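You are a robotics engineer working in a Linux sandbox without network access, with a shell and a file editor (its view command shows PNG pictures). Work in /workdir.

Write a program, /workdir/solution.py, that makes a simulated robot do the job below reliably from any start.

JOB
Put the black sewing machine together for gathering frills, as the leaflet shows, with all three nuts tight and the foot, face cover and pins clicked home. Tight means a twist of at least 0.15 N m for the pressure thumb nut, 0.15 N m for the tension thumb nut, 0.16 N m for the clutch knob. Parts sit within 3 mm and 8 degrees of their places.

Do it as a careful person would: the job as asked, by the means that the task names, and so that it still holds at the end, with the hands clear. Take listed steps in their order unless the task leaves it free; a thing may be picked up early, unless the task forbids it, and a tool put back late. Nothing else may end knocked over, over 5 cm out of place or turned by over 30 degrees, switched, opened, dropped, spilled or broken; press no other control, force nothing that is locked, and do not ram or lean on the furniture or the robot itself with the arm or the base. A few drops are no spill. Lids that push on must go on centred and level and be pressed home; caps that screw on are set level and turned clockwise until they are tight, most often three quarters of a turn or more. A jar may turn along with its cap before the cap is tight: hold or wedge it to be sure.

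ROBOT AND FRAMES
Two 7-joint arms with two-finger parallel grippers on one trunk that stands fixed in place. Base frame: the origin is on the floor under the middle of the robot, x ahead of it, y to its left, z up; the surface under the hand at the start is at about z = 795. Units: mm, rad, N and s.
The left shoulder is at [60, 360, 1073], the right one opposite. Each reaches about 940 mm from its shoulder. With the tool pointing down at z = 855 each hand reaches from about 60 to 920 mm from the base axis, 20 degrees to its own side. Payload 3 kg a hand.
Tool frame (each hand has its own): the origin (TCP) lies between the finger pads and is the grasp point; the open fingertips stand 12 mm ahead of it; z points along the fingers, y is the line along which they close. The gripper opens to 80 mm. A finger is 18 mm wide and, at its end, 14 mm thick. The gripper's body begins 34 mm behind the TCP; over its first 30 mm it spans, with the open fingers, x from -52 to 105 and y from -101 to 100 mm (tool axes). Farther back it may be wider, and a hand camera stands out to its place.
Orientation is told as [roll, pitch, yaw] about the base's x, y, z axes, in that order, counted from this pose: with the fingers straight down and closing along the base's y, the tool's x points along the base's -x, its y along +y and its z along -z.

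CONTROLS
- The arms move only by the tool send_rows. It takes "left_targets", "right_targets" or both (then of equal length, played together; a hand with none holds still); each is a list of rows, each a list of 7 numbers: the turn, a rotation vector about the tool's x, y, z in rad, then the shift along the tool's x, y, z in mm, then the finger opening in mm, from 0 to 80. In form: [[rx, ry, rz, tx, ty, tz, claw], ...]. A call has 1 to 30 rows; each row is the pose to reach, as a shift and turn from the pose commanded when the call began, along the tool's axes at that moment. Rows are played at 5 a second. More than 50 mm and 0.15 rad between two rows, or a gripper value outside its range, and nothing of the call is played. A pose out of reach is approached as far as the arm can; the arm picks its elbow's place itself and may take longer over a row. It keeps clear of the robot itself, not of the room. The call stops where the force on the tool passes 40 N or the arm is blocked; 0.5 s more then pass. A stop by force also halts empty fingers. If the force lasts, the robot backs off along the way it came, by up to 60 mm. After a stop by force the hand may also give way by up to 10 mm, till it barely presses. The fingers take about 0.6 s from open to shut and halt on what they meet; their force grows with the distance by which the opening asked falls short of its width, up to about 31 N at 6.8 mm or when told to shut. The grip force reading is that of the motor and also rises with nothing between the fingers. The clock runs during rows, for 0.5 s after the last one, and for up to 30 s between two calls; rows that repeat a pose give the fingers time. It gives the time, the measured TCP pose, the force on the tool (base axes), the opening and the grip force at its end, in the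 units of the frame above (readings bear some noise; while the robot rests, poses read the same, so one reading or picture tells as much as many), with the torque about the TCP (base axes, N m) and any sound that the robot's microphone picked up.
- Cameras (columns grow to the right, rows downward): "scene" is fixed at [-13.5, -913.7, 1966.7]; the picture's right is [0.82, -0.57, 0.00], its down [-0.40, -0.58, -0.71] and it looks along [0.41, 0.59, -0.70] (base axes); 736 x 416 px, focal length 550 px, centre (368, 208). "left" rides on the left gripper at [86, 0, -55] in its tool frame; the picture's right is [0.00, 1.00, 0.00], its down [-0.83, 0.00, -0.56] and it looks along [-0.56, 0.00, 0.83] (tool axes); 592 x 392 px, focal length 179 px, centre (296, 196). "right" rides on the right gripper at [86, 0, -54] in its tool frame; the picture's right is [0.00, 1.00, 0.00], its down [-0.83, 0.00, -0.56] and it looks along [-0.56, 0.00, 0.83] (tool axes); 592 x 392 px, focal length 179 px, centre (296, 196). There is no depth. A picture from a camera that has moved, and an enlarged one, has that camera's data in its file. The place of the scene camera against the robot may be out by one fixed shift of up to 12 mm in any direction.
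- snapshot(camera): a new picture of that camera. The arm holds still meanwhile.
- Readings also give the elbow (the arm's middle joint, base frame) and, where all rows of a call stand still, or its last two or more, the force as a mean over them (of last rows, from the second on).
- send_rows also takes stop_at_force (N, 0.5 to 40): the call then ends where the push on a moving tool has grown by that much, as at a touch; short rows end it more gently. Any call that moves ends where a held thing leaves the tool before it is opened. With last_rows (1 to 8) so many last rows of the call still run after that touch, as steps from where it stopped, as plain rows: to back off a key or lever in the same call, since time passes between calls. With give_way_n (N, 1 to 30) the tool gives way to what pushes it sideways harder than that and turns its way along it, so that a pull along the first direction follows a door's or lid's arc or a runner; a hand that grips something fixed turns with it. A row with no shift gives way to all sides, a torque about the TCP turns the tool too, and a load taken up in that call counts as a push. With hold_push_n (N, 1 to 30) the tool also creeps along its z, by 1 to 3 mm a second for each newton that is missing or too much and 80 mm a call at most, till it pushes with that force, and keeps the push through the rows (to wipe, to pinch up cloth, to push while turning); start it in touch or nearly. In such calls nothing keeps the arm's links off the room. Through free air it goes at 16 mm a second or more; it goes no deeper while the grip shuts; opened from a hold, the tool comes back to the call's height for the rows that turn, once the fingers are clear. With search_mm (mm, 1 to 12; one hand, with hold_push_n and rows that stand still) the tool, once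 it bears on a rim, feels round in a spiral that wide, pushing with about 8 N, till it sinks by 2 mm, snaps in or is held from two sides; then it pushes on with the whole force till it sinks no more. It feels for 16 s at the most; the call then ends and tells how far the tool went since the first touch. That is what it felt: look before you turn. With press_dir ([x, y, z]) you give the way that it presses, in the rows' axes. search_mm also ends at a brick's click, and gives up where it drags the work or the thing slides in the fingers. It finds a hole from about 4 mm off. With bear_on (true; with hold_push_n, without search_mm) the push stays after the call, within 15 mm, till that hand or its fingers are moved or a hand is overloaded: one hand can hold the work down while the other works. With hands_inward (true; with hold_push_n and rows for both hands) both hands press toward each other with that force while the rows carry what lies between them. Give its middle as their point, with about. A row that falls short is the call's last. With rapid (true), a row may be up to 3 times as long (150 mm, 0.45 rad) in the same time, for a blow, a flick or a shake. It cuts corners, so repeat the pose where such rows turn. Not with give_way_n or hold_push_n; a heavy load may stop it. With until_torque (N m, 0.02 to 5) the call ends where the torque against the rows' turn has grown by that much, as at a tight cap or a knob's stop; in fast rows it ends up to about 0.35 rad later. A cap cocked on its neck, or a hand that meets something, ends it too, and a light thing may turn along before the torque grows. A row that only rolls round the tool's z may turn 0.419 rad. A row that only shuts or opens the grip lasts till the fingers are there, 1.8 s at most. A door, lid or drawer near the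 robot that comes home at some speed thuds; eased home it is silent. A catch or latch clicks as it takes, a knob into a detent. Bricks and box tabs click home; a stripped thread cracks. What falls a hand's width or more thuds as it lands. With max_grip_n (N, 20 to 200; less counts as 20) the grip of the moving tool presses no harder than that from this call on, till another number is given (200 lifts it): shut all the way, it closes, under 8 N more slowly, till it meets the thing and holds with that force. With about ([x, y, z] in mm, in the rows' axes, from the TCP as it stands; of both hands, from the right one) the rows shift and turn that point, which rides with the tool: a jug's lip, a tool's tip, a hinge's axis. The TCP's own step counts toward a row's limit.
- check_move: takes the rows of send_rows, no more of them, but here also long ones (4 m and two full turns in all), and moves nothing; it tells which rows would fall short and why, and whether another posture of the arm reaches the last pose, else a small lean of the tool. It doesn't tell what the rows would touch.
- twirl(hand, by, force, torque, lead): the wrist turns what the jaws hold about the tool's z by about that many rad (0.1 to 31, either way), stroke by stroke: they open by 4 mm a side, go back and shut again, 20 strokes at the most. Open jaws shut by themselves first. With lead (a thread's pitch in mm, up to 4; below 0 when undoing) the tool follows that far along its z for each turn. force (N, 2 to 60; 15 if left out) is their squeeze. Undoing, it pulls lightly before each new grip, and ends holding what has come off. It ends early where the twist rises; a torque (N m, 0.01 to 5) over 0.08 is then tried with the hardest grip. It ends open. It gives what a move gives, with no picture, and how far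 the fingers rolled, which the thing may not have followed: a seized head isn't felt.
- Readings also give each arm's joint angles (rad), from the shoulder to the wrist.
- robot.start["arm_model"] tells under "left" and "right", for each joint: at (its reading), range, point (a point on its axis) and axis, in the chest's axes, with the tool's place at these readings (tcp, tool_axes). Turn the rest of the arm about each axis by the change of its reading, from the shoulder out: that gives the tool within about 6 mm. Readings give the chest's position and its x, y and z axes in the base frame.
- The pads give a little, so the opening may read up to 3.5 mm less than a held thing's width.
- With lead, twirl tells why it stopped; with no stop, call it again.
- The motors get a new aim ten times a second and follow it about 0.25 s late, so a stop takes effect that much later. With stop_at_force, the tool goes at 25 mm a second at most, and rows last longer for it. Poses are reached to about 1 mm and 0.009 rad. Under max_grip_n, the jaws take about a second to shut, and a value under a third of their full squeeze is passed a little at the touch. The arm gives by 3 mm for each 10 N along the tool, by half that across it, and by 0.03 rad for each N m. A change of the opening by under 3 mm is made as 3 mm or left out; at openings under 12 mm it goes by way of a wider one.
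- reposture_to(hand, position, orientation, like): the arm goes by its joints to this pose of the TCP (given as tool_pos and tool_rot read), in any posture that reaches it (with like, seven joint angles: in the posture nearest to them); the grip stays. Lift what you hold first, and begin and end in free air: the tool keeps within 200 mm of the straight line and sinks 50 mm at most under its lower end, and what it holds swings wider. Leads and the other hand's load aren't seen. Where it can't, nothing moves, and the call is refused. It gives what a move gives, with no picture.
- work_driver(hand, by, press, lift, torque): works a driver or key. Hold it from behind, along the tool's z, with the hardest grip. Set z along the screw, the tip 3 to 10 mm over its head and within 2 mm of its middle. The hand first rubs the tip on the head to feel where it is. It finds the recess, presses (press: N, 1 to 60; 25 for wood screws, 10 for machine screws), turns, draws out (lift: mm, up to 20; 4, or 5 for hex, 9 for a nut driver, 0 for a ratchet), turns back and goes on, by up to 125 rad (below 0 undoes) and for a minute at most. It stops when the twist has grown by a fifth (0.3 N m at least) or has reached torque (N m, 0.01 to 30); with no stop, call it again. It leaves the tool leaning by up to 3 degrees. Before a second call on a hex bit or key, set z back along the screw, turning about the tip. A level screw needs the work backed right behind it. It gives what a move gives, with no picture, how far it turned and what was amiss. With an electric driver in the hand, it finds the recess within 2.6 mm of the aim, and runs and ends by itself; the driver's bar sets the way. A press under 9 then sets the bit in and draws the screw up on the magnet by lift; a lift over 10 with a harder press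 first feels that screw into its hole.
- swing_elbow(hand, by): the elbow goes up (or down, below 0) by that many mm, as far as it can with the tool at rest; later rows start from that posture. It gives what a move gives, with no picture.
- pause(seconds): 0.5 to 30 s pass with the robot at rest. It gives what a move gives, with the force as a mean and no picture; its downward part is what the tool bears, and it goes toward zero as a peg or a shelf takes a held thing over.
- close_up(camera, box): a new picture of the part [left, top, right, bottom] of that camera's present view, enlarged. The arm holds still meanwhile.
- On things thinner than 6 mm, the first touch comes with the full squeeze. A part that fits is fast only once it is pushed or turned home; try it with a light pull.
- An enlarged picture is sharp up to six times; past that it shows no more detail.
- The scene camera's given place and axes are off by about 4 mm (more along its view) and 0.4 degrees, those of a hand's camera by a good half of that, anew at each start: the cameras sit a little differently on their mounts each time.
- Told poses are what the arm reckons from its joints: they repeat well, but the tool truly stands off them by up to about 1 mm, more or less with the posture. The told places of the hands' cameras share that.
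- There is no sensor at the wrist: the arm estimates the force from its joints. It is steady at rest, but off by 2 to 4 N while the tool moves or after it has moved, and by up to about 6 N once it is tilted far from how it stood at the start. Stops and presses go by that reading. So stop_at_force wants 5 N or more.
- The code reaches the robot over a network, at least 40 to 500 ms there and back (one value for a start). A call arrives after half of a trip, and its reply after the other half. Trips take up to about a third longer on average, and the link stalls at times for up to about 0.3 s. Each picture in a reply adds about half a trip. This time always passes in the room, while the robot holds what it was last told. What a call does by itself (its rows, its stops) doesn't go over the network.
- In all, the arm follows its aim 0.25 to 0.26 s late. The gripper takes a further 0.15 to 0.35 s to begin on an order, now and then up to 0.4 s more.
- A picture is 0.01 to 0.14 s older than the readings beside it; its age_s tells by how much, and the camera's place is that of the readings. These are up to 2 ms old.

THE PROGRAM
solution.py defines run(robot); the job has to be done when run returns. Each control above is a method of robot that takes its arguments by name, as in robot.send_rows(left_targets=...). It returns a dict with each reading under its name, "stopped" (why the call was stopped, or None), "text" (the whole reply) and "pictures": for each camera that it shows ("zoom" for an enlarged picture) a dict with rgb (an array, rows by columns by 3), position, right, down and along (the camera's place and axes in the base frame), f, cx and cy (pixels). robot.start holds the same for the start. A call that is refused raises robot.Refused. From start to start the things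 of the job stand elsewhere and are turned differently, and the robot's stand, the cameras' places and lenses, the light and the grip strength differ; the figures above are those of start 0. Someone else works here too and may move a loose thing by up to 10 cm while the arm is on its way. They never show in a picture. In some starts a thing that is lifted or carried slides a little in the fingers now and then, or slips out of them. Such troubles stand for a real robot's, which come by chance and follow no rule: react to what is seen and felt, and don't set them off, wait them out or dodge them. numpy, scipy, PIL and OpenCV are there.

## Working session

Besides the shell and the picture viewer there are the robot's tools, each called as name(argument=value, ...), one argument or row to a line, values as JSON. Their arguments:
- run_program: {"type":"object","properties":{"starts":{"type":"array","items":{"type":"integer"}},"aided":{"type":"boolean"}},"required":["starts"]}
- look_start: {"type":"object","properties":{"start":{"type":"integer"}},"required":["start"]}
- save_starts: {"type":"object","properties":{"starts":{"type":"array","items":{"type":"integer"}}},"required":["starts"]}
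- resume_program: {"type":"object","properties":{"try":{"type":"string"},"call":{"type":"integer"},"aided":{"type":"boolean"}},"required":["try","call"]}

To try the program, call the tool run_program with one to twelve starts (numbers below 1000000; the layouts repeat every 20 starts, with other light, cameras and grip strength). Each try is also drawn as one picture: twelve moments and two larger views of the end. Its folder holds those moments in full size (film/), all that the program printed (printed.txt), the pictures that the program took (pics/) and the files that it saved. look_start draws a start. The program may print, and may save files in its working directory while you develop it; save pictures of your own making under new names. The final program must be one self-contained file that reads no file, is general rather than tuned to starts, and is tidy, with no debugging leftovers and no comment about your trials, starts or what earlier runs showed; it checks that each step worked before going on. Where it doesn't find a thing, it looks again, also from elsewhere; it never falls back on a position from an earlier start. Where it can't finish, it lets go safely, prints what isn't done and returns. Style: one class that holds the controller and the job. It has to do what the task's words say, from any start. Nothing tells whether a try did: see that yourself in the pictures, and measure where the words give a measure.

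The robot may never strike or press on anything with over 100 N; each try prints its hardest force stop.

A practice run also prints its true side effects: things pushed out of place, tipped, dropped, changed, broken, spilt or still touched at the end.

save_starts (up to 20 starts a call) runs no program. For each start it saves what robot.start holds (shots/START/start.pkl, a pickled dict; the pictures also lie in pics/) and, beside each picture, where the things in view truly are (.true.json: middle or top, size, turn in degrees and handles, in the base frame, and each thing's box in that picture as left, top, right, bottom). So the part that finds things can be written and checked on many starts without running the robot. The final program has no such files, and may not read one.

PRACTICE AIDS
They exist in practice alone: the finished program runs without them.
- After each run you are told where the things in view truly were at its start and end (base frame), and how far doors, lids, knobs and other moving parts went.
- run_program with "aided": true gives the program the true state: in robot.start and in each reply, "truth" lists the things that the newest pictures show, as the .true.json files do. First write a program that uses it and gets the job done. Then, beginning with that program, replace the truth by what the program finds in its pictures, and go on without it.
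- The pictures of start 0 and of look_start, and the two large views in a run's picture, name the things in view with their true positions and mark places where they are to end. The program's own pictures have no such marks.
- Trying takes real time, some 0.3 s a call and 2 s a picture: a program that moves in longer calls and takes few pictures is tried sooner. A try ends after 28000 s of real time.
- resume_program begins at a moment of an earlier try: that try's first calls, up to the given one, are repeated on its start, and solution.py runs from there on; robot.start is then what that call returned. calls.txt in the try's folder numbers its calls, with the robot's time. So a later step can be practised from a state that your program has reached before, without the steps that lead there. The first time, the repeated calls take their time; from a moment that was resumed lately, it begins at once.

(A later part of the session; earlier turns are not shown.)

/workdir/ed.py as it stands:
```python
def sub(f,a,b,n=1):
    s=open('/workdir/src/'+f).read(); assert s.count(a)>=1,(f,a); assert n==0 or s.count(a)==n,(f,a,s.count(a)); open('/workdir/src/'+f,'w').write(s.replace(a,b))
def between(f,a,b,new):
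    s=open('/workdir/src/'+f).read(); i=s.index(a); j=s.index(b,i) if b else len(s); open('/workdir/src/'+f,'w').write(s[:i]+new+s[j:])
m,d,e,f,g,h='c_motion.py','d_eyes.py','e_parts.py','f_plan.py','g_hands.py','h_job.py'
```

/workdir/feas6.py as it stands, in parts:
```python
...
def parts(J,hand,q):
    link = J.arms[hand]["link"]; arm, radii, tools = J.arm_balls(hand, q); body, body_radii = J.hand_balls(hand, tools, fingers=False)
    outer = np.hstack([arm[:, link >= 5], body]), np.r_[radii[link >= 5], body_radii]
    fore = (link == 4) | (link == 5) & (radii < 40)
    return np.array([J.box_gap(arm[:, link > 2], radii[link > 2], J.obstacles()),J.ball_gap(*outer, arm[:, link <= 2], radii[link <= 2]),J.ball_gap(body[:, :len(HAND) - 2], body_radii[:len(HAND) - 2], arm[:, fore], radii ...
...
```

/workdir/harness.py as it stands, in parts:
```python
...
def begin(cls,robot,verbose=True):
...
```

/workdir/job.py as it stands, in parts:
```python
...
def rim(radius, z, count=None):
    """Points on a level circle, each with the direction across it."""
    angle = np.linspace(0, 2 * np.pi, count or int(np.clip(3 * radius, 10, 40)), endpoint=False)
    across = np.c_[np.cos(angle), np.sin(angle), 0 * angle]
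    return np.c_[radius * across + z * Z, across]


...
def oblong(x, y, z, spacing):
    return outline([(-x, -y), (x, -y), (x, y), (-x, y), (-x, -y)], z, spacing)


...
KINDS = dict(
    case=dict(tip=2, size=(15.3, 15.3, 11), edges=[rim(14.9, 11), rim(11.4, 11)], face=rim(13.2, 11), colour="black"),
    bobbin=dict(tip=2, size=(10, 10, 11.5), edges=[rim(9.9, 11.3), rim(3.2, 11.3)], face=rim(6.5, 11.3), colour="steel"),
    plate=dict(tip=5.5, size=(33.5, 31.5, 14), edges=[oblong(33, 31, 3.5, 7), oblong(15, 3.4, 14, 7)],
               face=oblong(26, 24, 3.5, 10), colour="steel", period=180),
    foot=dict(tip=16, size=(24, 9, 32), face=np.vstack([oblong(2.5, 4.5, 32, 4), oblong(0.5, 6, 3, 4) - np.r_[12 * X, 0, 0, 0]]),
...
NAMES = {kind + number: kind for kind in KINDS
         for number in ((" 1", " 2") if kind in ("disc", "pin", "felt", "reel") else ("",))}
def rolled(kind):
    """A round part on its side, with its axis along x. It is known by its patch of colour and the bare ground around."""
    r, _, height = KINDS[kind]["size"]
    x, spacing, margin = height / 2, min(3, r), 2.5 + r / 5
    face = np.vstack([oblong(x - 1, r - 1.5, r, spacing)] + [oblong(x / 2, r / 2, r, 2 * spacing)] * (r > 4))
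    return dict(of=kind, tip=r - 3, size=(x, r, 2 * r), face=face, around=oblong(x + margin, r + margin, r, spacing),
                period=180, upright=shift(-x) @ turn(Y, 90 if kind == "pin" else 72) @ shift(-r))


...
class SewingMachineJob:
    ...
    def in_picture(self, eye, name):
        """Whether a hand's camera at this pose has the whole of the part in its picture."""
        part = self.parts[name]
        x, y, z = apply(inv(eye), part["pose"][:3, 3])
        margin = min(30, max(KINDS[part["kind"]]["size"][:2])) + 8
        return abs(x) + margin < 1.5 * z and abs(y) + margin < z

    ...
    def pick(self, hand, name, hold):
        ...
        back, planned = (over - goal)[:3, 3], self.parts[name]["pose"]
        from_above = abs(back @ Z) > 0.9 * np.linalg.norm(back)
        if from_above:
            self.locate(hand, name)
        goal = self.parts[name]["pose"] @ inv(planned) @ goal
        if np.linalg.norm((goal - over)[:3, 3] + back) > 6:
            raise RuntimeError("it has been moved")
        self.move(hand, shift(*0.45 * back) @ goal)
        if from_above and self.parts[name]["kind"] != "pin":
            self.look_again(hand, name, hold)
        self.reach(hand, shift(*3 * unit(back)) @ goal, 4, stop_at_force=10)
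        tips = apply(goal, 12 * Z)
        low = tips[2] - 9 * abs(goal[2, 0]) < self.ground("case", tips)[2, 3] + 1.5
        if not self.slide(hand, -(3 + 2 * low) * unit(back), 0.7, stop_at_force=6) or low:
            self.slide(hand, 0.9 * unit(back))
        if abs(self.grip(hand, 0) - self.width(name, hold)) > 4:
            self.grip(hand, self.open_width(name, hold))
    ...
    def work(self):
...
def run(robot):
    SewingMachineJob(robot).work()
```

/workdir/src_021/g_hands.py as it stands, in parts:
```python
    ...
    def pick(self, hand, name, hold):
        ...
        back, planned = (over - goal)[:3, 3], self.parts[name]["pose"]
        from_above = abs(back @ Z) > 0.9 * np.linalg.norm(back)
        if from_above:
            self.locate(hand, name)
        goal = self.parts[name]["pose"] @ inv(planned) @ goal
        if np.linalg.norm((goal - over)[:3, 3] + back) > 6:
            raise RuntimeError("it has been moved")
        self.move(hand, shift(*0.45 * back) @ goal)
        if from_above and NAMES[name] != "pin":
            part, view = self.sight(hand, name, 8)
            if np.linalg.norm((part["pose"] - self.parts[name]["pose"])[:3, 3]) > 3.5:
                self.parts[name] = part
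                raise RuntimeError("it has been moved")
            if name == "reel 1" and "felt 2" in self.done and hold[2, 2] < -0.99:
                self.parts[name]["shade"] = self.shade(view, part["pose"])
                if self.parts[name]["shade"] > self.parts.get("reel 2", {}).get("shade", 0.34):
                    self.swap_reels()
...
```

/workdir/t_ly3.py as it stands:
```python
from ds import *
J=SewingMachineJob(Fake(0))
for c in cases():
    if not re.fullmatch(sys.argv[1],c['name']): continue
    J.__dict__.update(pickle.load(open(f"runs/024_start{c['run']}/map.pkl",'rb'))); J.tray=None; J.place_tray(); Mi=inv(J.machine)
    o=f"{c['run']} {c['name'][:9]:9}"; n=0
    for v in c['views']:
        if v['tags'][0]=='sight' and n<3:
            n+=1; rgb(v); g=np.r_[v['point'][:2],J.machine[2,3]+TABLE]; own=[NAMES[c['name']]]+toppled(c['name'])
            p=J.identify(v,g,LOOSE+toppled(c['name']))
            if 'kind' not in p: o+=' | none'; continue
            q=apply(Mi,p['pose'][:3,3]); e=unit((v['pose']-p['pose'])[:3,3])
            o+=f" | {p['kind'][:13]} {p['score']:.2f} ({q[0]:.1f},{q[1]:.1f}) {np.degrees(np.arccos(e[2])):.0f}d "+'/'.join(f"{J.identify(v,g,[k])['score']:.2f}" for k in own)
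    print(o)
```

View /workdir/v/a.png

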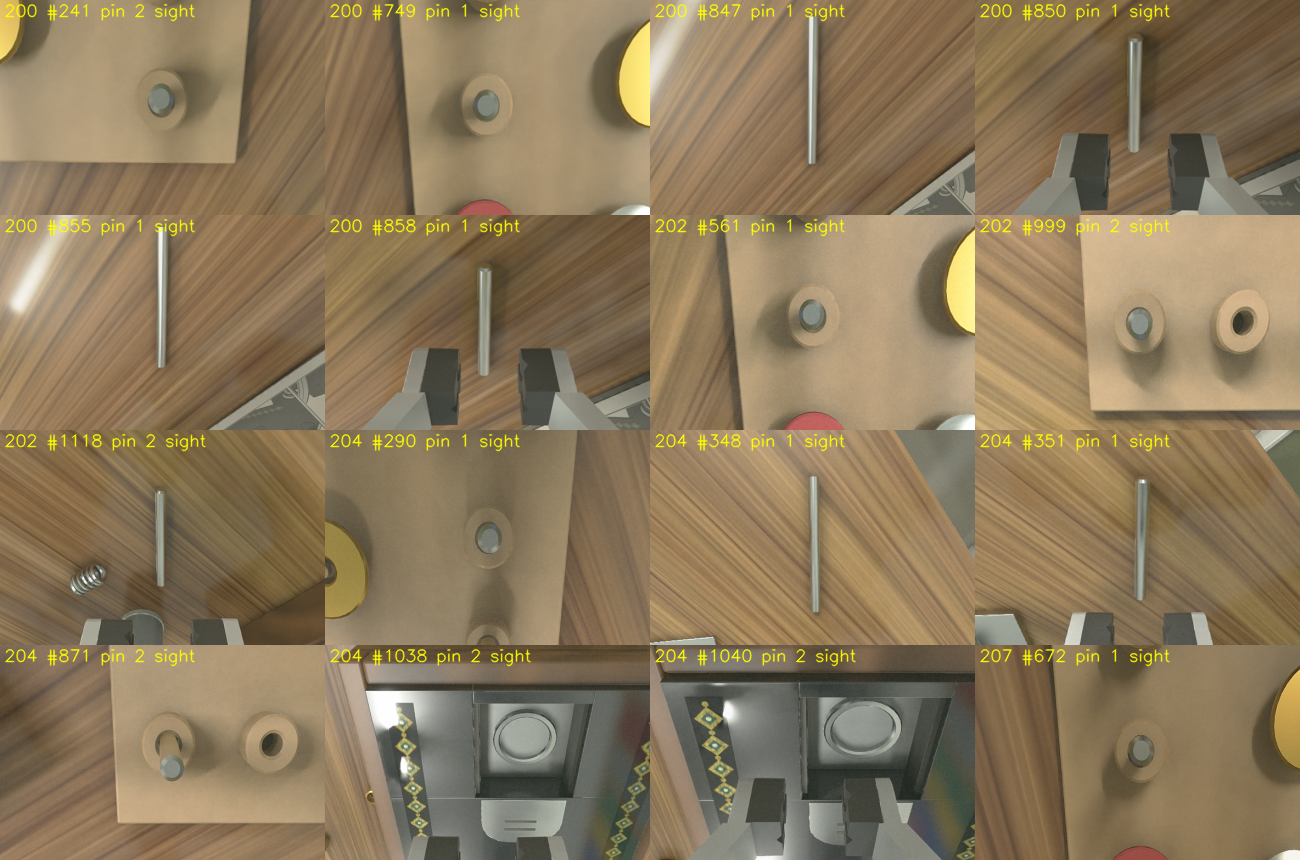

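```bash
cd /workdir && python - <<'E'
from ed import *
sub(g,'''        margin = min(30, max(KINDS[part["kind"]]["size"][:2])) + 8
''','''        margin = min(30, max(KINDS[part["kind"]]["size"][:2])) + (20 if part["kind"] == "lying pin" else 8)
''')
sub(g,'''        if from_above and self.parts[name]["kind"] != "pin":''','''        if from_above and NAMES[name] != "pin":''')
sub('b_kinds.py','''    face = np.vstack([oblong(x - 1, r - 1.5, r, spacing)] + [oblong(x / 2, r / 2, r, 2 * spacing)] * (r > 4))
    return dict(of=kind, tip=r - 3, size=(x, r, 2 * r), face=face, around=oblong(x + margin, r + margin, r, spacing),
''','''    face = np.vstack([oblong(x - 1, r - 1.5, r, spacing)] + [oblong(x / 2, r / 2, r, 2 * spacing)] * (r > 4))
    around = np.vstack([oblong(x + margin, r + margin, r, spacing)] + [rim(x + 1.5, r, 2)] * 2 * (r < 4))
    return dict(of=kind, tip=r - 3, size=(x, r, 2 * r), face=face, around=around,
''')
E
cat > mkdev.sh <<'E'
sh build.sh
{ cat job.py; cat harness.py; sed -e '/^from job import/d' -e '/^from harness import/d' devjob.py; printf 'def run(robot):\n    begin(Dev,robot,0).work()\n'; } > solution.py
E
sh mkdev.sh; python -c "import solution"; python t_ly3.py 'pin.*' | cut -c1-230
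```

```text
200 pin 2    
200 pin 1     | lying pin 0.73 (73.1,-408.8) 2d 0.31/0.73 | lying pin 0.66 (74.3,-408.5) 42d 0.00/0.66 | lying pin 0.73 (72.6,-407.9) 0d 0.20/0.73
202 pin 1    
202 pin 2     | lying pin 0.42 (63.0,-294.9) 38d 0.22/0.42
204 pin 1     | lying pin 0.73 (-187.4,326.6) 3d 0.25/0.73 | lying pin 0.66 (-185.9,328.5) 39d 0.25/0.66
204 pin 2     | foot 0.33 (-26.8,130.0) 29d 0.34/0.00 | foot 0.29 (-28.9,140.4) 34d 0.29/0.00
207 pin 1     | lying pin 0.60 (-200.9,-279.5) 1d 0.00/0.60 | lying pin 0.54 (-200.4,-275.6) 46d 0.00/0.54
212 pin 1    
217 pin 1     | lying pin 0.69 (-179.3,-588.6) 0d 0.31/0.69 | lying pin 0.72 (-174.0,-583.7) 43d 0.00/0.72 | lying pin 0.69 (-173.1,-582.5) 1d 0.16/0.69
217 pin 2     | long_spring 0.34 (-84.5,128.4) 24d 0.77/0.00 | foot 0.31 (-97.5,122.4) 27d 0.79/0.00 | long_spring 0.32 (-97.1,121.4) 33d 0.74/0.00
```

run_program(
  starts=[223,230,235,237,220,225,228,231,236,222,224,227],
)

```text
start 223: the program ran to its end; ended at 1265 s after 687 calls; force stops 0; side effects: none; picture: runs/025_start223/film.png
truly, at the start (base frame, mm): bobbin case middle [640.0, 398.0, 745.0], turned 59.0 degrees; bobbin cover plate middle [491.0, 225.0, 747.0], turned 97.0 degrees; long spring middle [446.0, -93.0, 749.0], turned -61.0 degrees; tension disc middle [758.0, 330.0, 758.0], turned -106.0 degrees; tension disc middle [743.0, 277.0, 758.0], turned -106.0 degrees; short spring middle [520.0, -325.0, 746.0], turned 92.0 degrees; spoked hand wheel middle [514.0, -523.0, 754.0], turned -104.0 degrees; clutch washer middle [727.0, 224.0, 758.0], turned -106.0 degrees; spool felt middle [816.0, 313.0, 758.0], turned -106.0 degrees; cotton reel middle [826.0, -105.0, 761.0], turned -154.0 degrees;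 spool felt middle [800.0, 260.0, 758.0], turned -106.0 degrees; cotton reel middle [666.0, -501.0, 761.0], turned -28.0 degrees; gathering foot middle [461.0, 41.0, 756.0], turned -118.0 degrees; face cover middle [562.0, 398.0, 751.0], turned 81.0 degrees; pressure thumb nut middle [463.0, 150.0, 748.0], turned 141.0 degrees; tension thumb nut middle [470.0, -360.0, 746.0], turned -20.0 degrees
truly, at the end (base frame, mm): bobbin case middle [639.0, 59.0, 783.0], turned 88.0 degrees; bobbin cover plate middle [491.0, 225.0, 747.0], turned 97.0 degrees; long spring middle [446.0, -93.0, 749.0], turned -61.0 degrees; tension disc middle [758.0, 330.0, 758.0], turned -106.0 degrees; tension disc middle [743.0, 277.0, 758.0], turned -106.0 degrees; short spring middle [520.0, -325.0, 746.0], turned 92.0 degrees; spoked hand wheel middle [514.0, -523.0, 754.0], turned -104.0 degrees; clutch washer middle [727.0, 224.0, 758.0], turned -106.0 degrees; spool felt middle [816.0, 313.0, 758.0], turned -106.0 degrees; cotton reel middle [439.0, -187.0, 761.0], turned -174.0 degrees; spool felt middle [800.0, 260.0, 758.0], turned -106.0 degrees; cotton reel middle [666.0, -501.0, 761.0], turned -28.0 degrees; gathering foot middle [461.0, 41.0, 756.0], turned -118.0 degrees; face cover middle [562.0, 398.0, 751.0], turned 81.0 degrees; pressure thumb nut middle [463.0, 150.0, 748.0], turned 141.0 degrees; tension thumb nut middle [470.0, -360.0, 746.0], turned -20.0 degrees
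bobbin - no arm can take it to its seat
bobbin - no arm can take it to its seat
bobbin - no arm can take it to its seat
bobbin - no arm can take it to its seat
bobbin - no arm can take it to its seat
bobbin - no arm can take it to its seat
bobbin - it has been moved
bobbin - it has been moved
bobbin - it has been moved
bobbin - it is not quite where it seemed to be
bobbin - it is not quite where it seemed to be
bobbin - no arm can take it to its seat
bobbin - no arm can take it to its seat
bobbin - no arm can take it to its seat
bobbin - no arm can take it to its seat
bobbin - it has been moved
bobbin - it has been moved
bobbin - the right hand met something
bobbin - no arm can take it to its seat
Giving up: the bobbin could not be fitted
Not done: bobbin, plate, foot, cover, disc 1, disc 2, short_spring, tension_nut, long_spring, pressure_nut, wheel, washer, knob, pin 1, pin 2, felt 1, felt 2, reel 1, reel 2

start 230: the program ran to its end; ended at 2302 s after 990 calls; force stops 1, the hardest at 40 N; side effects: none; picture: runs/025_start230/film.png
truly, at the start (base frame, mm): bobbin case middle [648.0, 353.0, 745.0], turned -4.0 degrees; wound bobbin middle [602.0, 198.0, 746.0], turned 117.0 degrees; bobbin cover plate middle [356.0, 541.0, 747.0], turned 132.0 degrees; long spring middle [354.0, -208.0, 749.0], turned 138.0 degrees; tension disc middle [452.0, 446.0, 758.0], turned -82.0 degrees; tension disc middle [460.0, 391.0, 758.0], turned -82.0 degrees; short spring middle [273.0, 58.0, 746.0], turned 99.0 degrees; spoked hand wheel middle [284.0, -339.0, 754.0], turned -158.0 degrees; clutch washer middle [467.0, 337.0, 758.0], turned -82.0 degrees; spool felt middle [512.0, 454.0, 758.0], turned -82.0 degrees; cotton reel middle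 [455.0, -287.0, 761.0], turned 163.0 degrees; spool felt middle [519.0, 399.0, 758.0], turned -82.0 degrees; cotton reel middle [526.0, -223.0, 761.0], turned -37.0 degrees; gathering foot middle [233.0, 129.0, 756.0], turned -126.0 degrees; face cover middle [285.0, 412.0, 751.0], turned 148.0 degrees; pressure thumb nut middle [253.0, 9.0, 748.0], turned -176.0 degrees
truly, at the end (base frame, mm): bobbin case middle [440.0, 210.0, 783.0], turned 71.0 degrees; wound bobbin middle [440.0, 210.0, 788.0], turned -169.0 degrees; bobbin cover plate middle [439.0, 209.0, 803.0], turned -90.0 degrees; long spring middle [439.0, 145.0, 1014.0], turned 110.0 degrees; tension disc middle [407.0, 143.0, 917.0], turned 90.0 degrees; tension disc middle [403.0, 143.0, 917.0], turned 90.0 degrees; short spring middle [395.0, 143.0, 917.0], turned 90.0 degrees; spoked hand wheel middle [284.0, -339.0, 754.0], turned -158.0 degrees; clutch washer middle [467.0, 337.0, 758.0], turned -82.0 degrees; spool felt middle [512.0, 454.0, 758.0], turned -82.0 degrees; cotton reel middle [455.0, -287.0, 761.0], turned 163.0 degrees; spool felt middle [519.0, 399.0, 758.0], turned -82.0 degrees; cotton reel middle [526.0, -223.0, 761.0], turned -37.0 degrees; gathering foot middle [432.0, 149.0, 819.0], turned -90.0 degrees; face cover middle [440.0, 174.0, 933.0], turned -174.0 degrees; pressure thumb nut middle [440.0, 145.0, 1033.0], turned -117.0 degrees
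case - it slipped out of the fingers
pressure_nut - it does not get tight
pressure_nut - it slipped out of the fingers
pressure_nut - it has been moved
pressure_nut - no arm can take it to its seat
pressure_nut - it is not where it was
pressure_nut - it has been moved
pressure_nut - it has been moved
pressure_nut - no arm can take it to its seat
pressure_nut - it is not where it was
pressure_nut - no arm can take it to its seat
pressure_nut - no arm can take it to its seat
pressure_nut - no arm can take it to its seat
pressure_nut - it is not where it was
pressure_nut - it has been moved
pressure_nut - no arm can take it to its seat
pressure_nut - no arm can take it to its seat
pressure_nut - it is not where it was
pressure_nut - it has been moved
Giving up: the pressure_nut could not be fitted
Not done: pressure_nut, wheel, washer, knob, pin 1, pin 2, felt 1, felt 2, reel 1, reel 2

start 235: the program ran to its end; ended at 4094 s after 1797 calls; force stops 0; side effects: none; picture: runs/025_start235/film.png
truly, at the start (base frame, mm): bobbin case middle [551.0, 309.0, 745.0], turned 106.0 degrees; wound bobbin middle [260.0, 313.0, 746.0], turned 13.0 degrees; bobbin cover plate middle [286.0, 403.0, 747.0], turned -108.0 degrees; long spring middle [219.0, 125.0, 749.0], turned 75.0 degrees; tension disc middle [412.0, 504.0, 758.0], turned -95.0 degrees; tension disc middle [407.0, 449.0, 758.0], turned -95.0 degrees; short spring middle [292.0, 63.0, 746.0], turned -147.0 degrees; spoked hand wheel middle [400.0, -352.0, 754.0], turned -131.0 degrees; clutch washer middle [402.0, 394.0, 758.0], turned -95.0 degrees; spool felt middle [472.0, 498.0, 758.0], turned -95.0 degrees; cotton reel middle [547.0, -351.0, 761.0], turned -58.0 degrees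; spool felt middle [467.0, 443.0, 758.0], turned -95.0 degrees; cotton reel middle [571.0, -207.0, 761.0], turned -162.0 degrees; gathering foot middle [302.0, 252.0, 756.0], turned -82.0 degrees; face cover middle [664.0, 221.0, 751.0], turned -7.0 degrees; pressure thumb nut middle [236.0, -44.0, 748.0], turned 113.0 degrees
truly, at the end (base frame, mm): bobbin case middle [439.0, 209.0, 783.0], turned 104.0 degrees; bobbin cover plate middle [440.0, 209.0, 803.0], turned -90.0 degrees; long spring middle [441.0, 146.0, 1013.0], turned 76.0 degrees; tension disc middle [403.0, 143.0, 917.0], turned 90.0 degrees; tension disc middle [407.0, 143.0, 917.0], turned -90.0 degrees; short spring middle [395.0, 143.0, 917.0], turned -90.0 degrees; spoked hand wheel middle [440.0, -129.0, 945.0], turned 0.0 degrees; clutch washer middle [440.0, -145.0, 945.0], turned 180.0 degrees; spool felt middle [472.0, 498.0, 758.0], turned -96.0 degrees; cotton reel middle [547.0, -351.0, 761.0], turned -58.0 degrees; spool felt middle [467.0, 443.0, 758.0], turned -96.0 degrees; cotton reel middle [571.0, -207.0, 761.0], turned -162.0 degrees; gathering foot middle [432.0, 149.0, 819.0], turned -90.0 degrees; face cover middle [440.0, 174.0, 933.0], turned 180.0 degrees; pressure thumb nut middle [440.0, 145.0, 1031.0], turned 97.0 degrees; tension thumb nut middle [383.0, 143.0, 918.0], turned 90.0 degrees
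plate - it is not where it was
plate - the right hand fell short
plate - the right hand fell short
cover - it did not click home
pin 2 - it slipped out of the fingers
pin 2 - no arm can take it to its seat
pin 2 - no arm can take it to its seat
pin 2 - no arm can take it to its seat
pin 2 - no arm can take it to its seat
pin 2 - no arm can take it to its seat
pin 2 - no arm can take it to its seat
pin 2 - no arm can take it to its seat
pin 2 - no arm can take it to its seat
pin 2 - no arm can take it to its seat
pin 2 - no arm can take it to its seat
pin 2 - no arm can take it to its seat
Giving up: the pin 2 was not found
Not done: pin 2, felt 1, felt 2, reel 1, reel 2

start 237: the program ran to its end; ended at 1766 s after 819 calls; force stops 0; side effects: none; picture: runs/025_start237/film.png
truly, at the start (base frame, mm): bobbin case middle [547.0, 465.0, 745.0], turned -142.0 degrees; wound bobbin middle [352.0, 375.0, 746.0], turned -99.0 degrees; bobbin cover plate middle [400.0, 534.0, 747.0], turned 95.0 degrees; long spring middle [459.0, 266.0, 749.0], turned -47.0 degrees; tension disc middle [710.0, 498.0, 758.0], turned -70.0 degrees; tension disc middle [729.0, 446.0, 758.0], turned -70.0 degrees; short spring middle [390.0, 356.0, 746.0], turned -116.0 degrees; spoked hand wheel middle [454.0, -192.0, 754.0], turned 129.0 degrees; clutch washer middle [748.0, 394.0, 758.0], turned -70.0 degrees; spool felt middle [767.0, 518.0, 758.0], turned -70.0 degrees; cotton reel middle [634.0, -214.0, 761.0], turned -172.0 degrees; spool felt middle [785.0, 466.0, 758.0], turned -70.0 degrees; cotton reel middle [709.0, -78.0, 761.0], turned 134.0 degrees; gathering foot middle [384.0, 232.0, 756.0], turned -60.0 degrees; face cover middle [518.0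, 632.0, 751.0], turned 42.0 degrees; pressure thumb nut middle [436.0, 217.0, 748.0], turned -143.0 degrees
truly, at the end (base frame, mm): bobbin case middle [590.0, 359.0, 783.0], turned -172.0 degrees; wound bobbin middle [590.0, 360.0, 788.0], turned 21.0 degrees; bobbin cover plate middle [590.0, 359.0, 803.0], turned 90.0 degrees; long spring middle [591.0, 295.0, 1013.0], turned -135.0 degrees; tension disc middle [553.0, 293.0, 917.0], turned -90.0 degrees; tension disc middle [557.0, 293.0, 917.0], turned 90.0 degrees; spoked hand wheel middle [590.0, 21.0, 945.0], turned 0.0 degrees; clutch washer middle [590.0, 5.0, 945.0], turned 0.0 degrees; spool felt middle [590.0, 138.0, 997.0], turned -99.0 degrees; cotton reel middle [591.0, 204.0, 1020.0], turned -172.0 degrees; spool felt middle [591.0, 204.0, 997.0], turned 50.0 degrees; cotton reel middle [590.0, 138.0, 1020.0], turned 75.0 degrees; gathering foot middle [583.0, 299.0, 819.0], turned -90.0 degrees; face cover middle [590.0, 324.0, 933.0], turned -2.0 degrees; pressure thumb nut middle [590.0, 295.0, 1031.0], turned -161.0 degrees; tension thumb nut middle [533.0, 293.0, 918.0], turned -90.0 degrees
The machine is put together.

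start 220: the program ran to its end; ended at 1083 s after 490 calls; force stops 0; side effects: none; picture: runs/025_start220/film.png
truly, at the start (base frame, mm): bobbin case middle [321.0, 368.0, 745.0], turned 137.0 degrees; wound bobbin middle [806.0, 244.0, 746.0], turned -155.0 degrees; bobbin cover plate middle [397.0, 456.0, 747.0], turned 64.0 degrees; long spring middle [678.0, 174.0, 749.0], turned 141.0 degrees; tension disc middle [572.0, 472.0, 758.0], turned -58.0 degrees; tension disc middle [601.0, 426.0, 758.0], turned -58.0 degrees; short spring middle [575.0, -246.0, 746.0], turned 179.0 degrees; spoked hand wheel middle [459.0, -256.0, 754.0], turned -177.0 degrees; clutch washer middle [630.0, 379.0, 758.0], turned -58.0 degrees; spool felt middle [623.0, 504.0, 758.0], turned -58.0 degrees; cotton reel middle [633.0, -201.0, 761.0], turned -52.0 degrees; spool felt middle [652.0, 458.0, 758.0], turned -58.0 degrees; cotton reel middle [783.0, -57.0, 761.0], turned 154.0 degrees; gathering foot middle [352.0, 225.0, 756.0], turned -128.0 degrees; face cover middle [443.0, 362.0, 751.0], turned -9.0 degrees; pressure thumb nut middle [564.0, -192.0, 748.0], turned 31.0 degrees
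truly, at the end (base frame, mm): bobbin case middle [540.0, 209.0, 784.0], turned -134.0 degrees; wound bobbin middle [806.0, 244.0, 746.0], turned -155.0 degrees; bobbin cover plate middle [397.0, 456.0, 747.0], turned 64.0 degrees; tension disc middle [572.0, 472.0, 758.0], turned -58.0 degrees; tension disc middle [601.0, 426.0, 758.0], turned -58.0 degrees; short spring middle [575.0, -246.0, 746.0], turned 179.0 degrees; spoked hand wheel middle [459.0, -256.0, 754.0], turned -177.0 degrees; clutch washer middle [630.0, 379.0, 758.0], turned -58.0 degrees; spool felt middle [623.0, 504.0, 758.0], turned -58.0 degrees; cotton reel middle [633.0, -201.0, 761.0], turned -52.0 degrees; spool felt middle [652.0, 458.0, 758.0], turned -58.0 degrees; cotton reel middle [783.0, -57.0, 761.0], turned 154.0 degrees; gathering foot middle [352.0, 225.0, 756.0], turned -128.0 degrees; face cover middle [443.0, 362.0, 751.0], turned -9.0 degrees; pressure thumb nut middle [564.0, -192.0, 748.0], turned 31.0 degrees; tension thumb nut middle [340.0, -87.0, 746.0], turned -176.0 degrees
case - it has been moved
case - it is not where it was
case - it has been moved
case - it is not quite where it seemed to be
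case - no arm can take it to its seat
case - it has been moved
case - it is not quite where it seemed to be
case - no arm can take it to its seat
case - it has been moved
case - it is not where it was
case - it has been moved
case - it is not where it was
case - it has been moved
case - it is not quite where it seemed to be
case - no arm can take it to its seat
case - it has been moved
case - it is not where it was
case - it has been moved
case - it is not where it was
case - it has been moved
case - it is not where it was
Giving up: the case could not be fitted
Not done: case, bobbin, plate, foot, cover, disc 1, disc 2, short_spring, tension_nut, long_spring, pressure_nut, wheel, washer, knob, pin 1, pin 2, felt 1, felt 2, reel 1, reel 2

start 225: the program ran to its end; ended at 1690 s after 741 calls; force stops 0; side effects: none; picture: runs/025_start225/film.png
truly, at the start (base frame, mm): bobbin case middle [696.0, 394.0, 745.0], turned -128.0 degrees; wound bobbin middle [423.0, 400.0, 746.0], turned -8.0 degrees; bobbin cover plate middle [805.0, -17.0, 747.0], turned -101.0 degrees; long spring middle [438.0, -44.0, 749.0], turned -152.0 degrees; tension disc middle [620.0, 299.0, 758.0], turned -73.0 degrees; tension disc middle [636.0, 246.0, 758.0], turned -73.0 degrees; short spring middle [453.0, -485.0, 746.0], turned 43.0 degrees; spoked hand wheel middle [578.0, -409.0, 754.0], turned -61.0 degrees; clutch washer middle [652.0, 194.0, 758.0], turned -73.0 degrees; spool felt middle [677.0, 317.0, 758.0], turned -73.0 degrees; cotton reel middle [520.0, -637.0, 761.0], turned 34.0 degrees; spool felt middle [693.0, 264.0, 758.0], turned -73.0 degrees; cotton reel middle [420.0, -328.0, 761.0], turned 65.0 degrees; gathering foot middle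 [414.0, 38.0, 756.0], turned -88.0 degrees; face cover middle [436.0, 253.0, 751.0], turned -107.0 degrees; pressure thumb nut middle [549.0, 162.0, 748.0], turned 76.0 degrees
truly, at the end (base frame, mm): bobbin case middle [591.0, 59.0, 783.0], turned 71.0 degrees; wound bobbin middle [590.0, 59.0, 788.0], turned -8.0 degrees; bobbin cover plate middle [589.0, 59.0, 803.0], turned -90.0 degrees; long spring middle [589.0, -5.0, 1013.0], turned -152.0 degrees; tension disc middle [557.0, -7.0, 917.0], turned -90.0 degrees; tension disc middle [553.0, -7.0, 917.0], turned 90.0 degrees; short spring middle [545.0, -7.0, 917.0], turned 90.0 degrees; spoked hand wheel middle [590.0, -279.0, 946.0], turned -180.0 degrees; clutch washer middle [590.0, -295.0, 945.0], turned 180.0 degrees; spool felt middle [590.0, -163.0, 997.0], turned -162.0 degrees; cotton reel middle [591.0, -96.0, 1020.0], turned -116.0 degrees; spool felt middle [591.0, -97.0, 997.0], turned 166.0 degrees; cotton reel middle [589.0, -162.0, 1020.0], turned 35.0 degrees; gathering foot middle [582.0, -1.0, 819.0], turned -90.0 degrees; face cover middle [590.0, 24.0, 933.0], turned -158.0 degrees; pressure thumb nut middle [590.0, -5.0, 1031.0], turned 149.0 degrees
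case - it is not where it was
reel 1 - this is the lighter reel
The machine is put together.

start 228: the program ran to its end; ended at 1999 s after 785 calls; force stops 0; side effects: none; picture: runs/025_start228/film.png
truly, at the start (base frame, mm): bobbin case middle [288.0, 748.0, 745.0], turned -75.0 degrees; wound bobbin middle [382.0, 844.0, 746.0], turned 137.0 degrees; bobbin cover plate middle [333.0, 658.0, 747.0], turned -93.0 degrees; long spring middle [268.0, 578.0, 749.0], turned -116.0 degrees; tension disc middle [626.0, 669.0, 758.0], turned -75.0 degrees; tension disc middle [640.0, 616.0, 758.0], turned -75.0 degrees; short spring middle [298.0, 176.0, 746.0], turned 17.0 degrees; spoked hand wheel middle [372.0, -8.0, 754.0], turned -24.0 degrees; clutch washer middle [654.0, 563.0, 758.0], turned -75.0 degrees; spool felt middle [684.0, 684.0, 758.0], turned -75.0 degrees; cotton reel middle [552.0, 25.0, 761.0], turned 17.0 degrees; spool felt middle [698.0, 631.0, 758.0], turned -75.0 degrees; cotton reel middle [482.0, 127.0, 761.0], turned -124.0 degrees; gathering foot middle [317.0, 554.0, 756.0], turned -116.0 degrees; face cover middle [429.0, 763.0, 751.0], turned -5.0 degrees; pressure thumb nut middle [565.0, 200.0, 748.0], turned 80.0 degrees
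truly, at the end (base frame, mm): bobbin case middle [491.0, 559.0, 783.0], turned 179.0 degrees; wound bobbin middle [491.0, 560.0, 788.0], turned 139.0 degrees; bobbin cover plate middle [490.0, 558.0, 803.0], turned -90.0 degrees; long spring middle [491.0, 495.0, 1013.0], turned 34.0 degrees; tension disc middle [453.0, 493.0, 917.0], turned 90.0 degrees; tension disc middle [457.0, 493.0, 917.0], turned 90.0 degrees; short spring middle [445.0, 493.0, 917.0], turned -90.0 degrees; spoked hand wheel middle [490.0, 221.0, 946.0], turned -180.0 degrees; clutch washer middle [490.0, 205.0, 945.0], turned 180.0 degrees; spool felt middle [490.0, 338.0, 997.0], turned -45.0 degrees; cotton reel middle [492.0, 404.0, 1020.0], turned 78.0 degrees; spool felt middle [490.0, 405.0, 997.0], turned -16.0 degrees; cotton reel middle [491.0, 338.0, 1020.0], turned 26.0 degrees; gathering foot middle [483.0, 499.0, 819.0], turned -90.0 degrees; face cover middle [490.0, 524.0, 933.0], turned -180.0 degrees; pressure thumb nut middle [490.0, 495.0, 1031.0], turned -49.0 degrees
reel 1 - this is the lighter reel
The machine is put together.

start 231: the program ran to its end; ended at 1458 s after 740 calls; force stops 0; side effects: none; picture: runs/025_start231/film.png
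truly, at the start (base frame, mm): bobbin case middle [331.0, 327.0, 745.0], turned 118.0 degrees; wound bobbin middle [484.0, 628.0, 746.0], turned 82.0 degrees; bobbin cover plate middle [383.0, 484.0, 747.0], turned -36.0 degrees; long spring middle [324.0, 26.0, 749.0], turned -17.0 degrees; tension disc middle [634.0, 638.0, 758.0], turned -96.0 degrees; tension disc middle [629.0, 583.0, 758.0], turned -96.0 degrees; short spring middle [465.0, 538.0, 746.0], turned -75.0 degrees; spoked hand wheel middle [473.0, -133.0, 754.0], turned -15.0 degrees; clutch washer middle [623.0, 528.0, 758.0], turned -96.0 degrees; spool felt middle [694.0, 632.0, 758.0], turned -96.0 degrees; cotton reel middle [605.0, -148.0, 761.0], turned 1.0 degrees; spool felt middle [689.0, 577.0, 758.0], turned -96.0 degrees; cotton reel middle [534.0, 9.0, 761.0], turned 108.0 degrees; gathering foot middle [389.0, 332.0, 756.0], turned -87.0 degrees; face cover middle [464.0, 712.0, 751.0], turned -6.0 degrees; pressure thumb nut middle [432.0, 621.0, 748.0], turned 163.0 degrees
truly, at the end (base frame, mm): bobbin case middle [540.0, 409.0, 783.0], turned -152.0 degrees; wound bobbin middle [540.0, 409.0, 788.0], turned -37.0 degrees; bobbin cover plate middle [383.0, 484.0, 747.0], turned -36.0 degrees; long spring middle [324.0, 26.0, 749.0], turned -17.0 degrees; tension disc middle [634.0, 638.0, 758.0], turned -96.0 degrees; tension disc middle [629.0, 583.0, 758.0], turned -96.0 degrees; spoked hand wheel middle [473.0, -133.0, 754.0], turned -15.0 degrees; clutch washer middle [623.0, 528.0, 758.0], turned -96.0 degrees; spool felt middle [694.0, 632.0, 758.0], turned -96.0 degrees; cotton reel middle [605.0, -148.0, 761.0], turned 1.0 degrees; spool felt middle [689.0,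 577.0, 758.0], turned -96.0 degrees; cotton reel middle [534.0, 9.0, 761.0], turned 108.0 degrees; gathering foot middle [389.0, 332.0, 756.0], turned -87.0 degrees; face cover middle [464.0, 712.0, 751.0], turned -6.0 degrees; pressure thumb nut middle [432.0, 621.0, 748.0], turned 163.0 degrees; tension thumb nut middle [309.0, -31.0, 746.0], turned 155.0 degrees
bobbin - it slipped out of the fingers
bobbin - no arm can take it to its seat
bobbin - no arm can take it to its seat
bobbin - no arm can take it to its seat
bobbin - it is not where it was
bobbin - it is not where it was
bobbin - no arm can take it to its seat
bobbin - no arm can take it to its seat
bobbin - it is not where it was
bobbin - it is not where it was
bobbin - it has been moved
bobbin - it has been moved
bobbin - no arm can take it to its seat
bobbin - it is not where it was
bobbin - it has been moved
bobbin - it has been moved
bobbin - no arm can take it to its seat
Giving up: the bobbin could not be fitted
Not done: bobbin, plate, foot, cover, disc 1, disc 2, short_spring, tension_nut, long_spring, pressure_nut, wheel, washer, knob, pin 1, pin 2, felt 1, felt 2, reel 1, reel 2

start 236: the program ran to its end; ended at 2115 s after 884 calls; force stops 0; side effects: none; picture: runs/025_start236/film.png
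truly, at the start (base frame, mm): bobbin case middle [554.0, 428.0, 745.0], turned 84.0 degrees; wound bobbin middle [456.0, 427.0, 746.0], turned 99.0 degrees; bobbin cover plate middle [475.0, 292.0, 747.0], turned -93.0 degrees; long spring middle [475.0, 26.0, 749.0], turned -54.0 degrees; tension disc middle [719.0, 473.0, 758.0], turned -115.0 degrees; tension disc middle [696.0, 423.0, 758.0], turned -115.0 degrees; short spring middle [424.0, 228.0, 746.0], turned 151.0 degrees; spoked hand wheel middle [523.0, -390.0, 754.0], turned -41.0 degrees; clutch washer middle [673.0, 373.0, 758.0], turned -115.0 degrees; spool felt middle [773.0, 449.0, 758.0], turned -115.0 degrees; cotton reel middle [681.0, -293.0, 761.0], turned -170.0 degrees; spool felt middle [750.0, 399.0, 758.0], turned -115.0 degrees; cotton reel middle [494.0, -166.0, 761.0], turned 152.0 degrees; gathering foot middle [495.0, 168.0, 756.0], turned -75.0 degrees; face cover middle [571.0, 539.0, 751.0], turned 102.0 degrees; pressure thumb nut middle [550.0, 346.0, 748.0], turned 117.0 degrees
truly, at the end (base frame, mm): bobbin case middle [639.0, 209.0, 783.0], turned -78.0 degrees; wound bobbin middle [640.0, 209.0, 788.0], turned 101.0 degrees; bobbin cover plate middle [640.0, 209.0, 803.0], turned -90.0 degrees; long spring middle [640.0, 145.0, 1013.0], turned -25.0 degrees; tension disc middle [603.0, 143.0, 917.0], turned 90.0 degrees; tension disc middle [607.0, 143.0, 917.0], turned 90.0 degrees; spoked hand wheel middle [640.0, -129.0, 945.0], turned -180.0 degrees; clutch washer middle [640.0, -145.0, 945.0], turned 180.0 degrees; spool felt middle [640.0, -13.0, 997.0], turned -115.0 degrees; cotton reel middle [640.0, 54.0, 1020.0], turned -169.0 degrees; spool felt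 middle [640.0, 53.0, 997.0], turned 107.0 degrees; cotton reel middle [640.0, -12.0, 1020.0], turned 122.0 degrees; gathering foot middle [632.0, 150.0, 819.0], turned -90.0 degrees; face cover middle [640.0, 174.0, 933.0], turned -180.0 degrees; pressure thumb nut middle [640.0, 145.0, 1031.0], turned 132.0 degrees; tension thumb nut middle [583.0, 143.0, 918.0], turned 90.0 degrees
cover - it did not click home
pressure_nut - it does not go in
pressure_nut - it slipped out of the fingers
reel 1 - this is the lighter reel
The machine is put together.

start 222: the program ran to its end; ended at 2005 s after 962 calls; force stops 1, the hardest at 40 N; side effects: none; picture: runs/025_start222/film.png
truly, at the start (base frame, mm): bobbin case middle [389.0, 562.0, 745.0], turned 135.0 degrees; wound bobbin middle [449.0, 673.0, 746.0], turned -177.0 degrees; bobbin cover plate middle [368.0, 436.0, 747.0], turned -67.0 degrees; long spring middle [492.0, -101.0, 749.0], turned 46.0 degrees; tension disc middle [625.0, 559.0, 758.0], turned -57.0 degrees; tension disc middle [655.0, 513.0, 758.0], turned -57.0 degrees; short spring middle [437.0, -98.0, 746.0], turned -66.0 degrees; spoked hand wheel middle [580.0, -342.0, 754.0], turned 145.0 degrees; clutch washer middle [685.0, 466.0, 758.0], turned -57.0 degrees; spool felt middle [676.0, 591.0, 758.0], turned -57.0 degrees; cotton reel middle [345.0, 24.0, 761.0], turned 85.0 degrees; spool felt middle [706.0, 545.0, 758.0], turned -57.0 degrees; cotton reel middle [663.0, -85.0, 761.0], turned 96.0 degrees; gathering foot middle [363.0, 367.0, 756.0], turned -86.0 degrees; face cover middle [473.0, 497.0, 751.0], turned -78.0 degrees; pressure thumb nut middle [299.0, 311.0, 748.0], turned 10.0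 degrees
truly, at the end (base frame, mm): bobbin case middle [540.0, 308.0, 783.0], turned -3.0 degrees; wound bobbin middle [540.0, 308.0, 788.0], turned 112.0 degrees; bobbin cover plate middle [539.0, 309.0, 803.0], turned -90.0 degrees; long spring middle [541.0, 245.0, 1013.0], turned -11.0 degrees; tension disc middle [507.0, 243.0, 917.0], turned 90.0 degrees; tension disc middle [503.0, 243.0, 917.0], turned 90.0 degrees; short spring middle [495.0, 243.0, 917.0], turned 90.0 degrees; spoked hand wheel middle [540.0, -29.0, 946.0], turned 0.0 degrees; clutch washer middle [540.0, -45.0, 945.0], turned 180.0 degrees; spool felt middle [540.0, 154.0, 997.0], turned 28.0 degrees; cotton reel middle [541.0, 153.0, 1020.0], turned 86.0 degrees; spool felt middle [540.0, 87.0, 997.0], turned 93.0 degrees; cotton reel middle [541.0, 88.0, 1020.0], turned 37.0 degrees; gathering foot middle [532.0, 249.0, 819.0], turned -90.0 degrees; face cover middle [540.0, 274.0, 933.0], turned -180.0 degrees; pressure thumb nut middle [540.0, 245.0, 1031.0], turned -49.0 degrees
disc 1 - the left hand fell short
pressure_nut - it slipped out of the fingers
pressure_nut - it does not go in
The machine is put together.

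start 224: the program ran to its end; ended at 1712 s after 743 calls; force stops 0; side effects: none; picture: runs/025_start224/film.png
truly, at the start (base frame, mm): bobbin case middle [456.0, 176.0, 745.0], turned 128.0 degrees; wound bobbin middle [492.0, 123.0, 746.0], turned -124.0 degrees; bobbin cover plate middle [580.0, 282.0, 747.0], turned -131.0 degrees; long spring middle [424.0, -119.0, 749.0], turned -85.0 degrees; tension disc middle [789.0, 368.0, 758.0], turned -118.0 degrees; tension disc middle [763.0, 320.0, 758.0], turned -118.0 degrees; short spring middle [518.0, 29.0, 746.0], turned -16.0 degrees; spoked hand wheel middle [641.0, -429.0, 754.0], turned 168.0 degrees; clutch washer middle [737.0, 271.0, 758.0], turned -118.0 degrees; spool felt middle [842.0, 339.0, 758.0], turned -118.0 degrees; cotton reel middle [567.0, -567.0, 761.0], turned -180.0 degrees; spool felt middle [816.0, 291.0, 758.0], turned -118.0 degrees; cotton reel middle [690.0, -279.0, 761.0], turned 117.0 degrees; gathering foot middle [456.0, 37.0, 756.0], turned -111.0 degrees; face cover middle [577.0, 388.0, 751.0], turned 18.0 degrees; pressure thumb nut middle [791.0, 88.0, 748.0], turned 100.0 degrees
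truly, at the end (base frame, mm): bobbin case middle [640.0, 109.0, 783.0], turned 68.0 degrees; wound bobbin middle [640.0, 108.0, 788.0], turned 132.0 degrees; bobbin cover plate middle [640.0, 109.0, 803.0], turned -90.0 degrees; long spring middle [424.0, -119.0, 749.0], turned -85.0 degrees; tension disc middle [607.0, 43.0, 917.0], turned -90.0 degrees; tension disc middle [603.0, 43.0, 917.0], turned -90.0 degrees; short spring middle [595.0, 43.0, 917.0], turned 90.0 degrees; spoked hand wheel middle [641.0, -429.0, 754.0], turned 168.0 degrees; clutch washer middle [737.0, 271.0, 758.0], turned -118.0 degrees; spool felt middle [842.0, 339.0, 758.0], turned -118.0 degrees; cotton reel middle [567.0, -567.0, 761.0], turned -180.0 degrees; spool felt middle [816.0, 291.0, 758.0], turned -118.0 degrees; cotton reel middle [690.0, -279.0, 761.0], turned 117.0 degrees; gathering foot middle [632.0, 49.0, 819.0], turned -90.0 degrees; face cover middle [640.0, 74.0, 933.0], turned 38.0 degrees; pressure thumb nut middle [791.0, 88.0, 748.0], turned 100.0 degrees
tension_nut - it does not get tight
tension_nut - it slipped out of the fingers
tension_nut - no arm can take it to its seat
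tension_nut - no arm can take it to its seat
tension_nut - it has been moved
tension_nut - no arm can take it to its seat
tension_nut - it has been moved
tension_nut - no arm can take it to its seat
tension_nut - it has been moved
tension_nut - it has been moved
tension_nut - it has been moved
tension_nut - no arm can take it to its seat
tension_nut - it has been moved
tension_nut - it has been moved
tension_nut - it has been moved
tension_nut - no arm can take it to its seat
tension_nut - it has been moved
tension_nut - no arm can take it to its seat
tension_nut - it has been moved
tension_nut - no arm can take it to its seat
tension_nut - it has been moved
Giving up: the tension_nut could not be fitted
Not done: tension_nut, long_spring, pressure_nut, wheel, washer, knob, pin 1, pin 2, felt 1, felt 2, reel 1, reel 2

start 227: the program ran to its end; ended at 1605 s after 737 calls; force stops 0; side effects: none; picture: runs/025_start227/film.png
truly, at the start (base frame, mm): bobbin case middle [463.0, 203.0, 745.0], turned 49.0 degrees; wound bobbin middle [743.0, 189.0, 746.0], turned 135.0 degrees; bobbin cover plate middle [364.0, 153.0, 747.0], turned -109.0 degrees; long spring middle [381.0, -128.0, 749.0], turned 36.0 degrees; tension disc middle [570.0, 257.0, 758.0], turned -98.0 degrees; tension disc middle [562.0, 203.0, 758.0], turned -98.0 degrees; short spring middle [323.0, 20.0, 746.0], turned 164.0 degrees; spoked hand wheel middle [406.0, -522.0, 754.0], turned -173.0 degrees; clutch washer middle [554.0, 149.0, 758.0], turned -98.0 degrees; spool felt middle [629.0, 249.0, 758.0], turned -98.0 degrees; cotton reel middle [592.0, -392.0, 761.0], turned 32.0 degrees; spool felt middle [621.0, 195.0, 758.0], turned -98.0 degrees; cotton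 reel middle [769.0, -203.0, 761.0], turned 30.0 degrees; gathering foot middle [369.0, 72.0, 756.0], turned -76.0 degrees; face cover middle [473.0, 382.0, 751.0], turned -80.0 degrees; pressure thumb nut middle [395.0, -74.0, 748.0], turned -31.0 degrees
truly, at the end (base frame, mm): bobbin case middle [540.0, 8.0, 783.0], turned -73.0 degrees; wound bobbin middle [541.0, 8.0, 788.0], turned -136.0 degrees; bobbin cover plate middle [540.0, 9.0, 803.0], turned -90.0 degrees; long spring middle [540.0, -56.0, 1013.0], turned 36.0 degrees; tension disc middle [503.0, -57.0, 917.0], turned 90.0 degrees; tension disc middle [507.0, -57.0, 917.0], turned -90.0 degrees; short spring middle [495.0, -57.0, 917.0], turned 90.0 degrees; spoked hand wheel middle [540.0, -329.0, 946.0], turned 0.0 degrees; clutch washer middle [540.0, -345.0, 945.0], turned 180.0 degrees; spool felt middle [540.0, -214.0, 997.0], turned -127.0 degrees; cotton reel middle [539.0, -147.0, 1020.0], turned -74.0 degrees; spool felt middle [540.0, -147.0, 997.0], turned -9.0 degrees; cotton reel middle [541.0, -214.0, 1020.0], turned 179.0 degrees; gathering foot middle [532.0, -51.0, 819.0], turned -90.0 degrees; face cover middle [540.0, -26.0, 933.0], turned 0.0 degrees; pressure thumb nut middle [540.0, -55.0, 1031.0], turned -31.0 degrees
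reel 1 - this is the lighter reel
The machine is put together.
```

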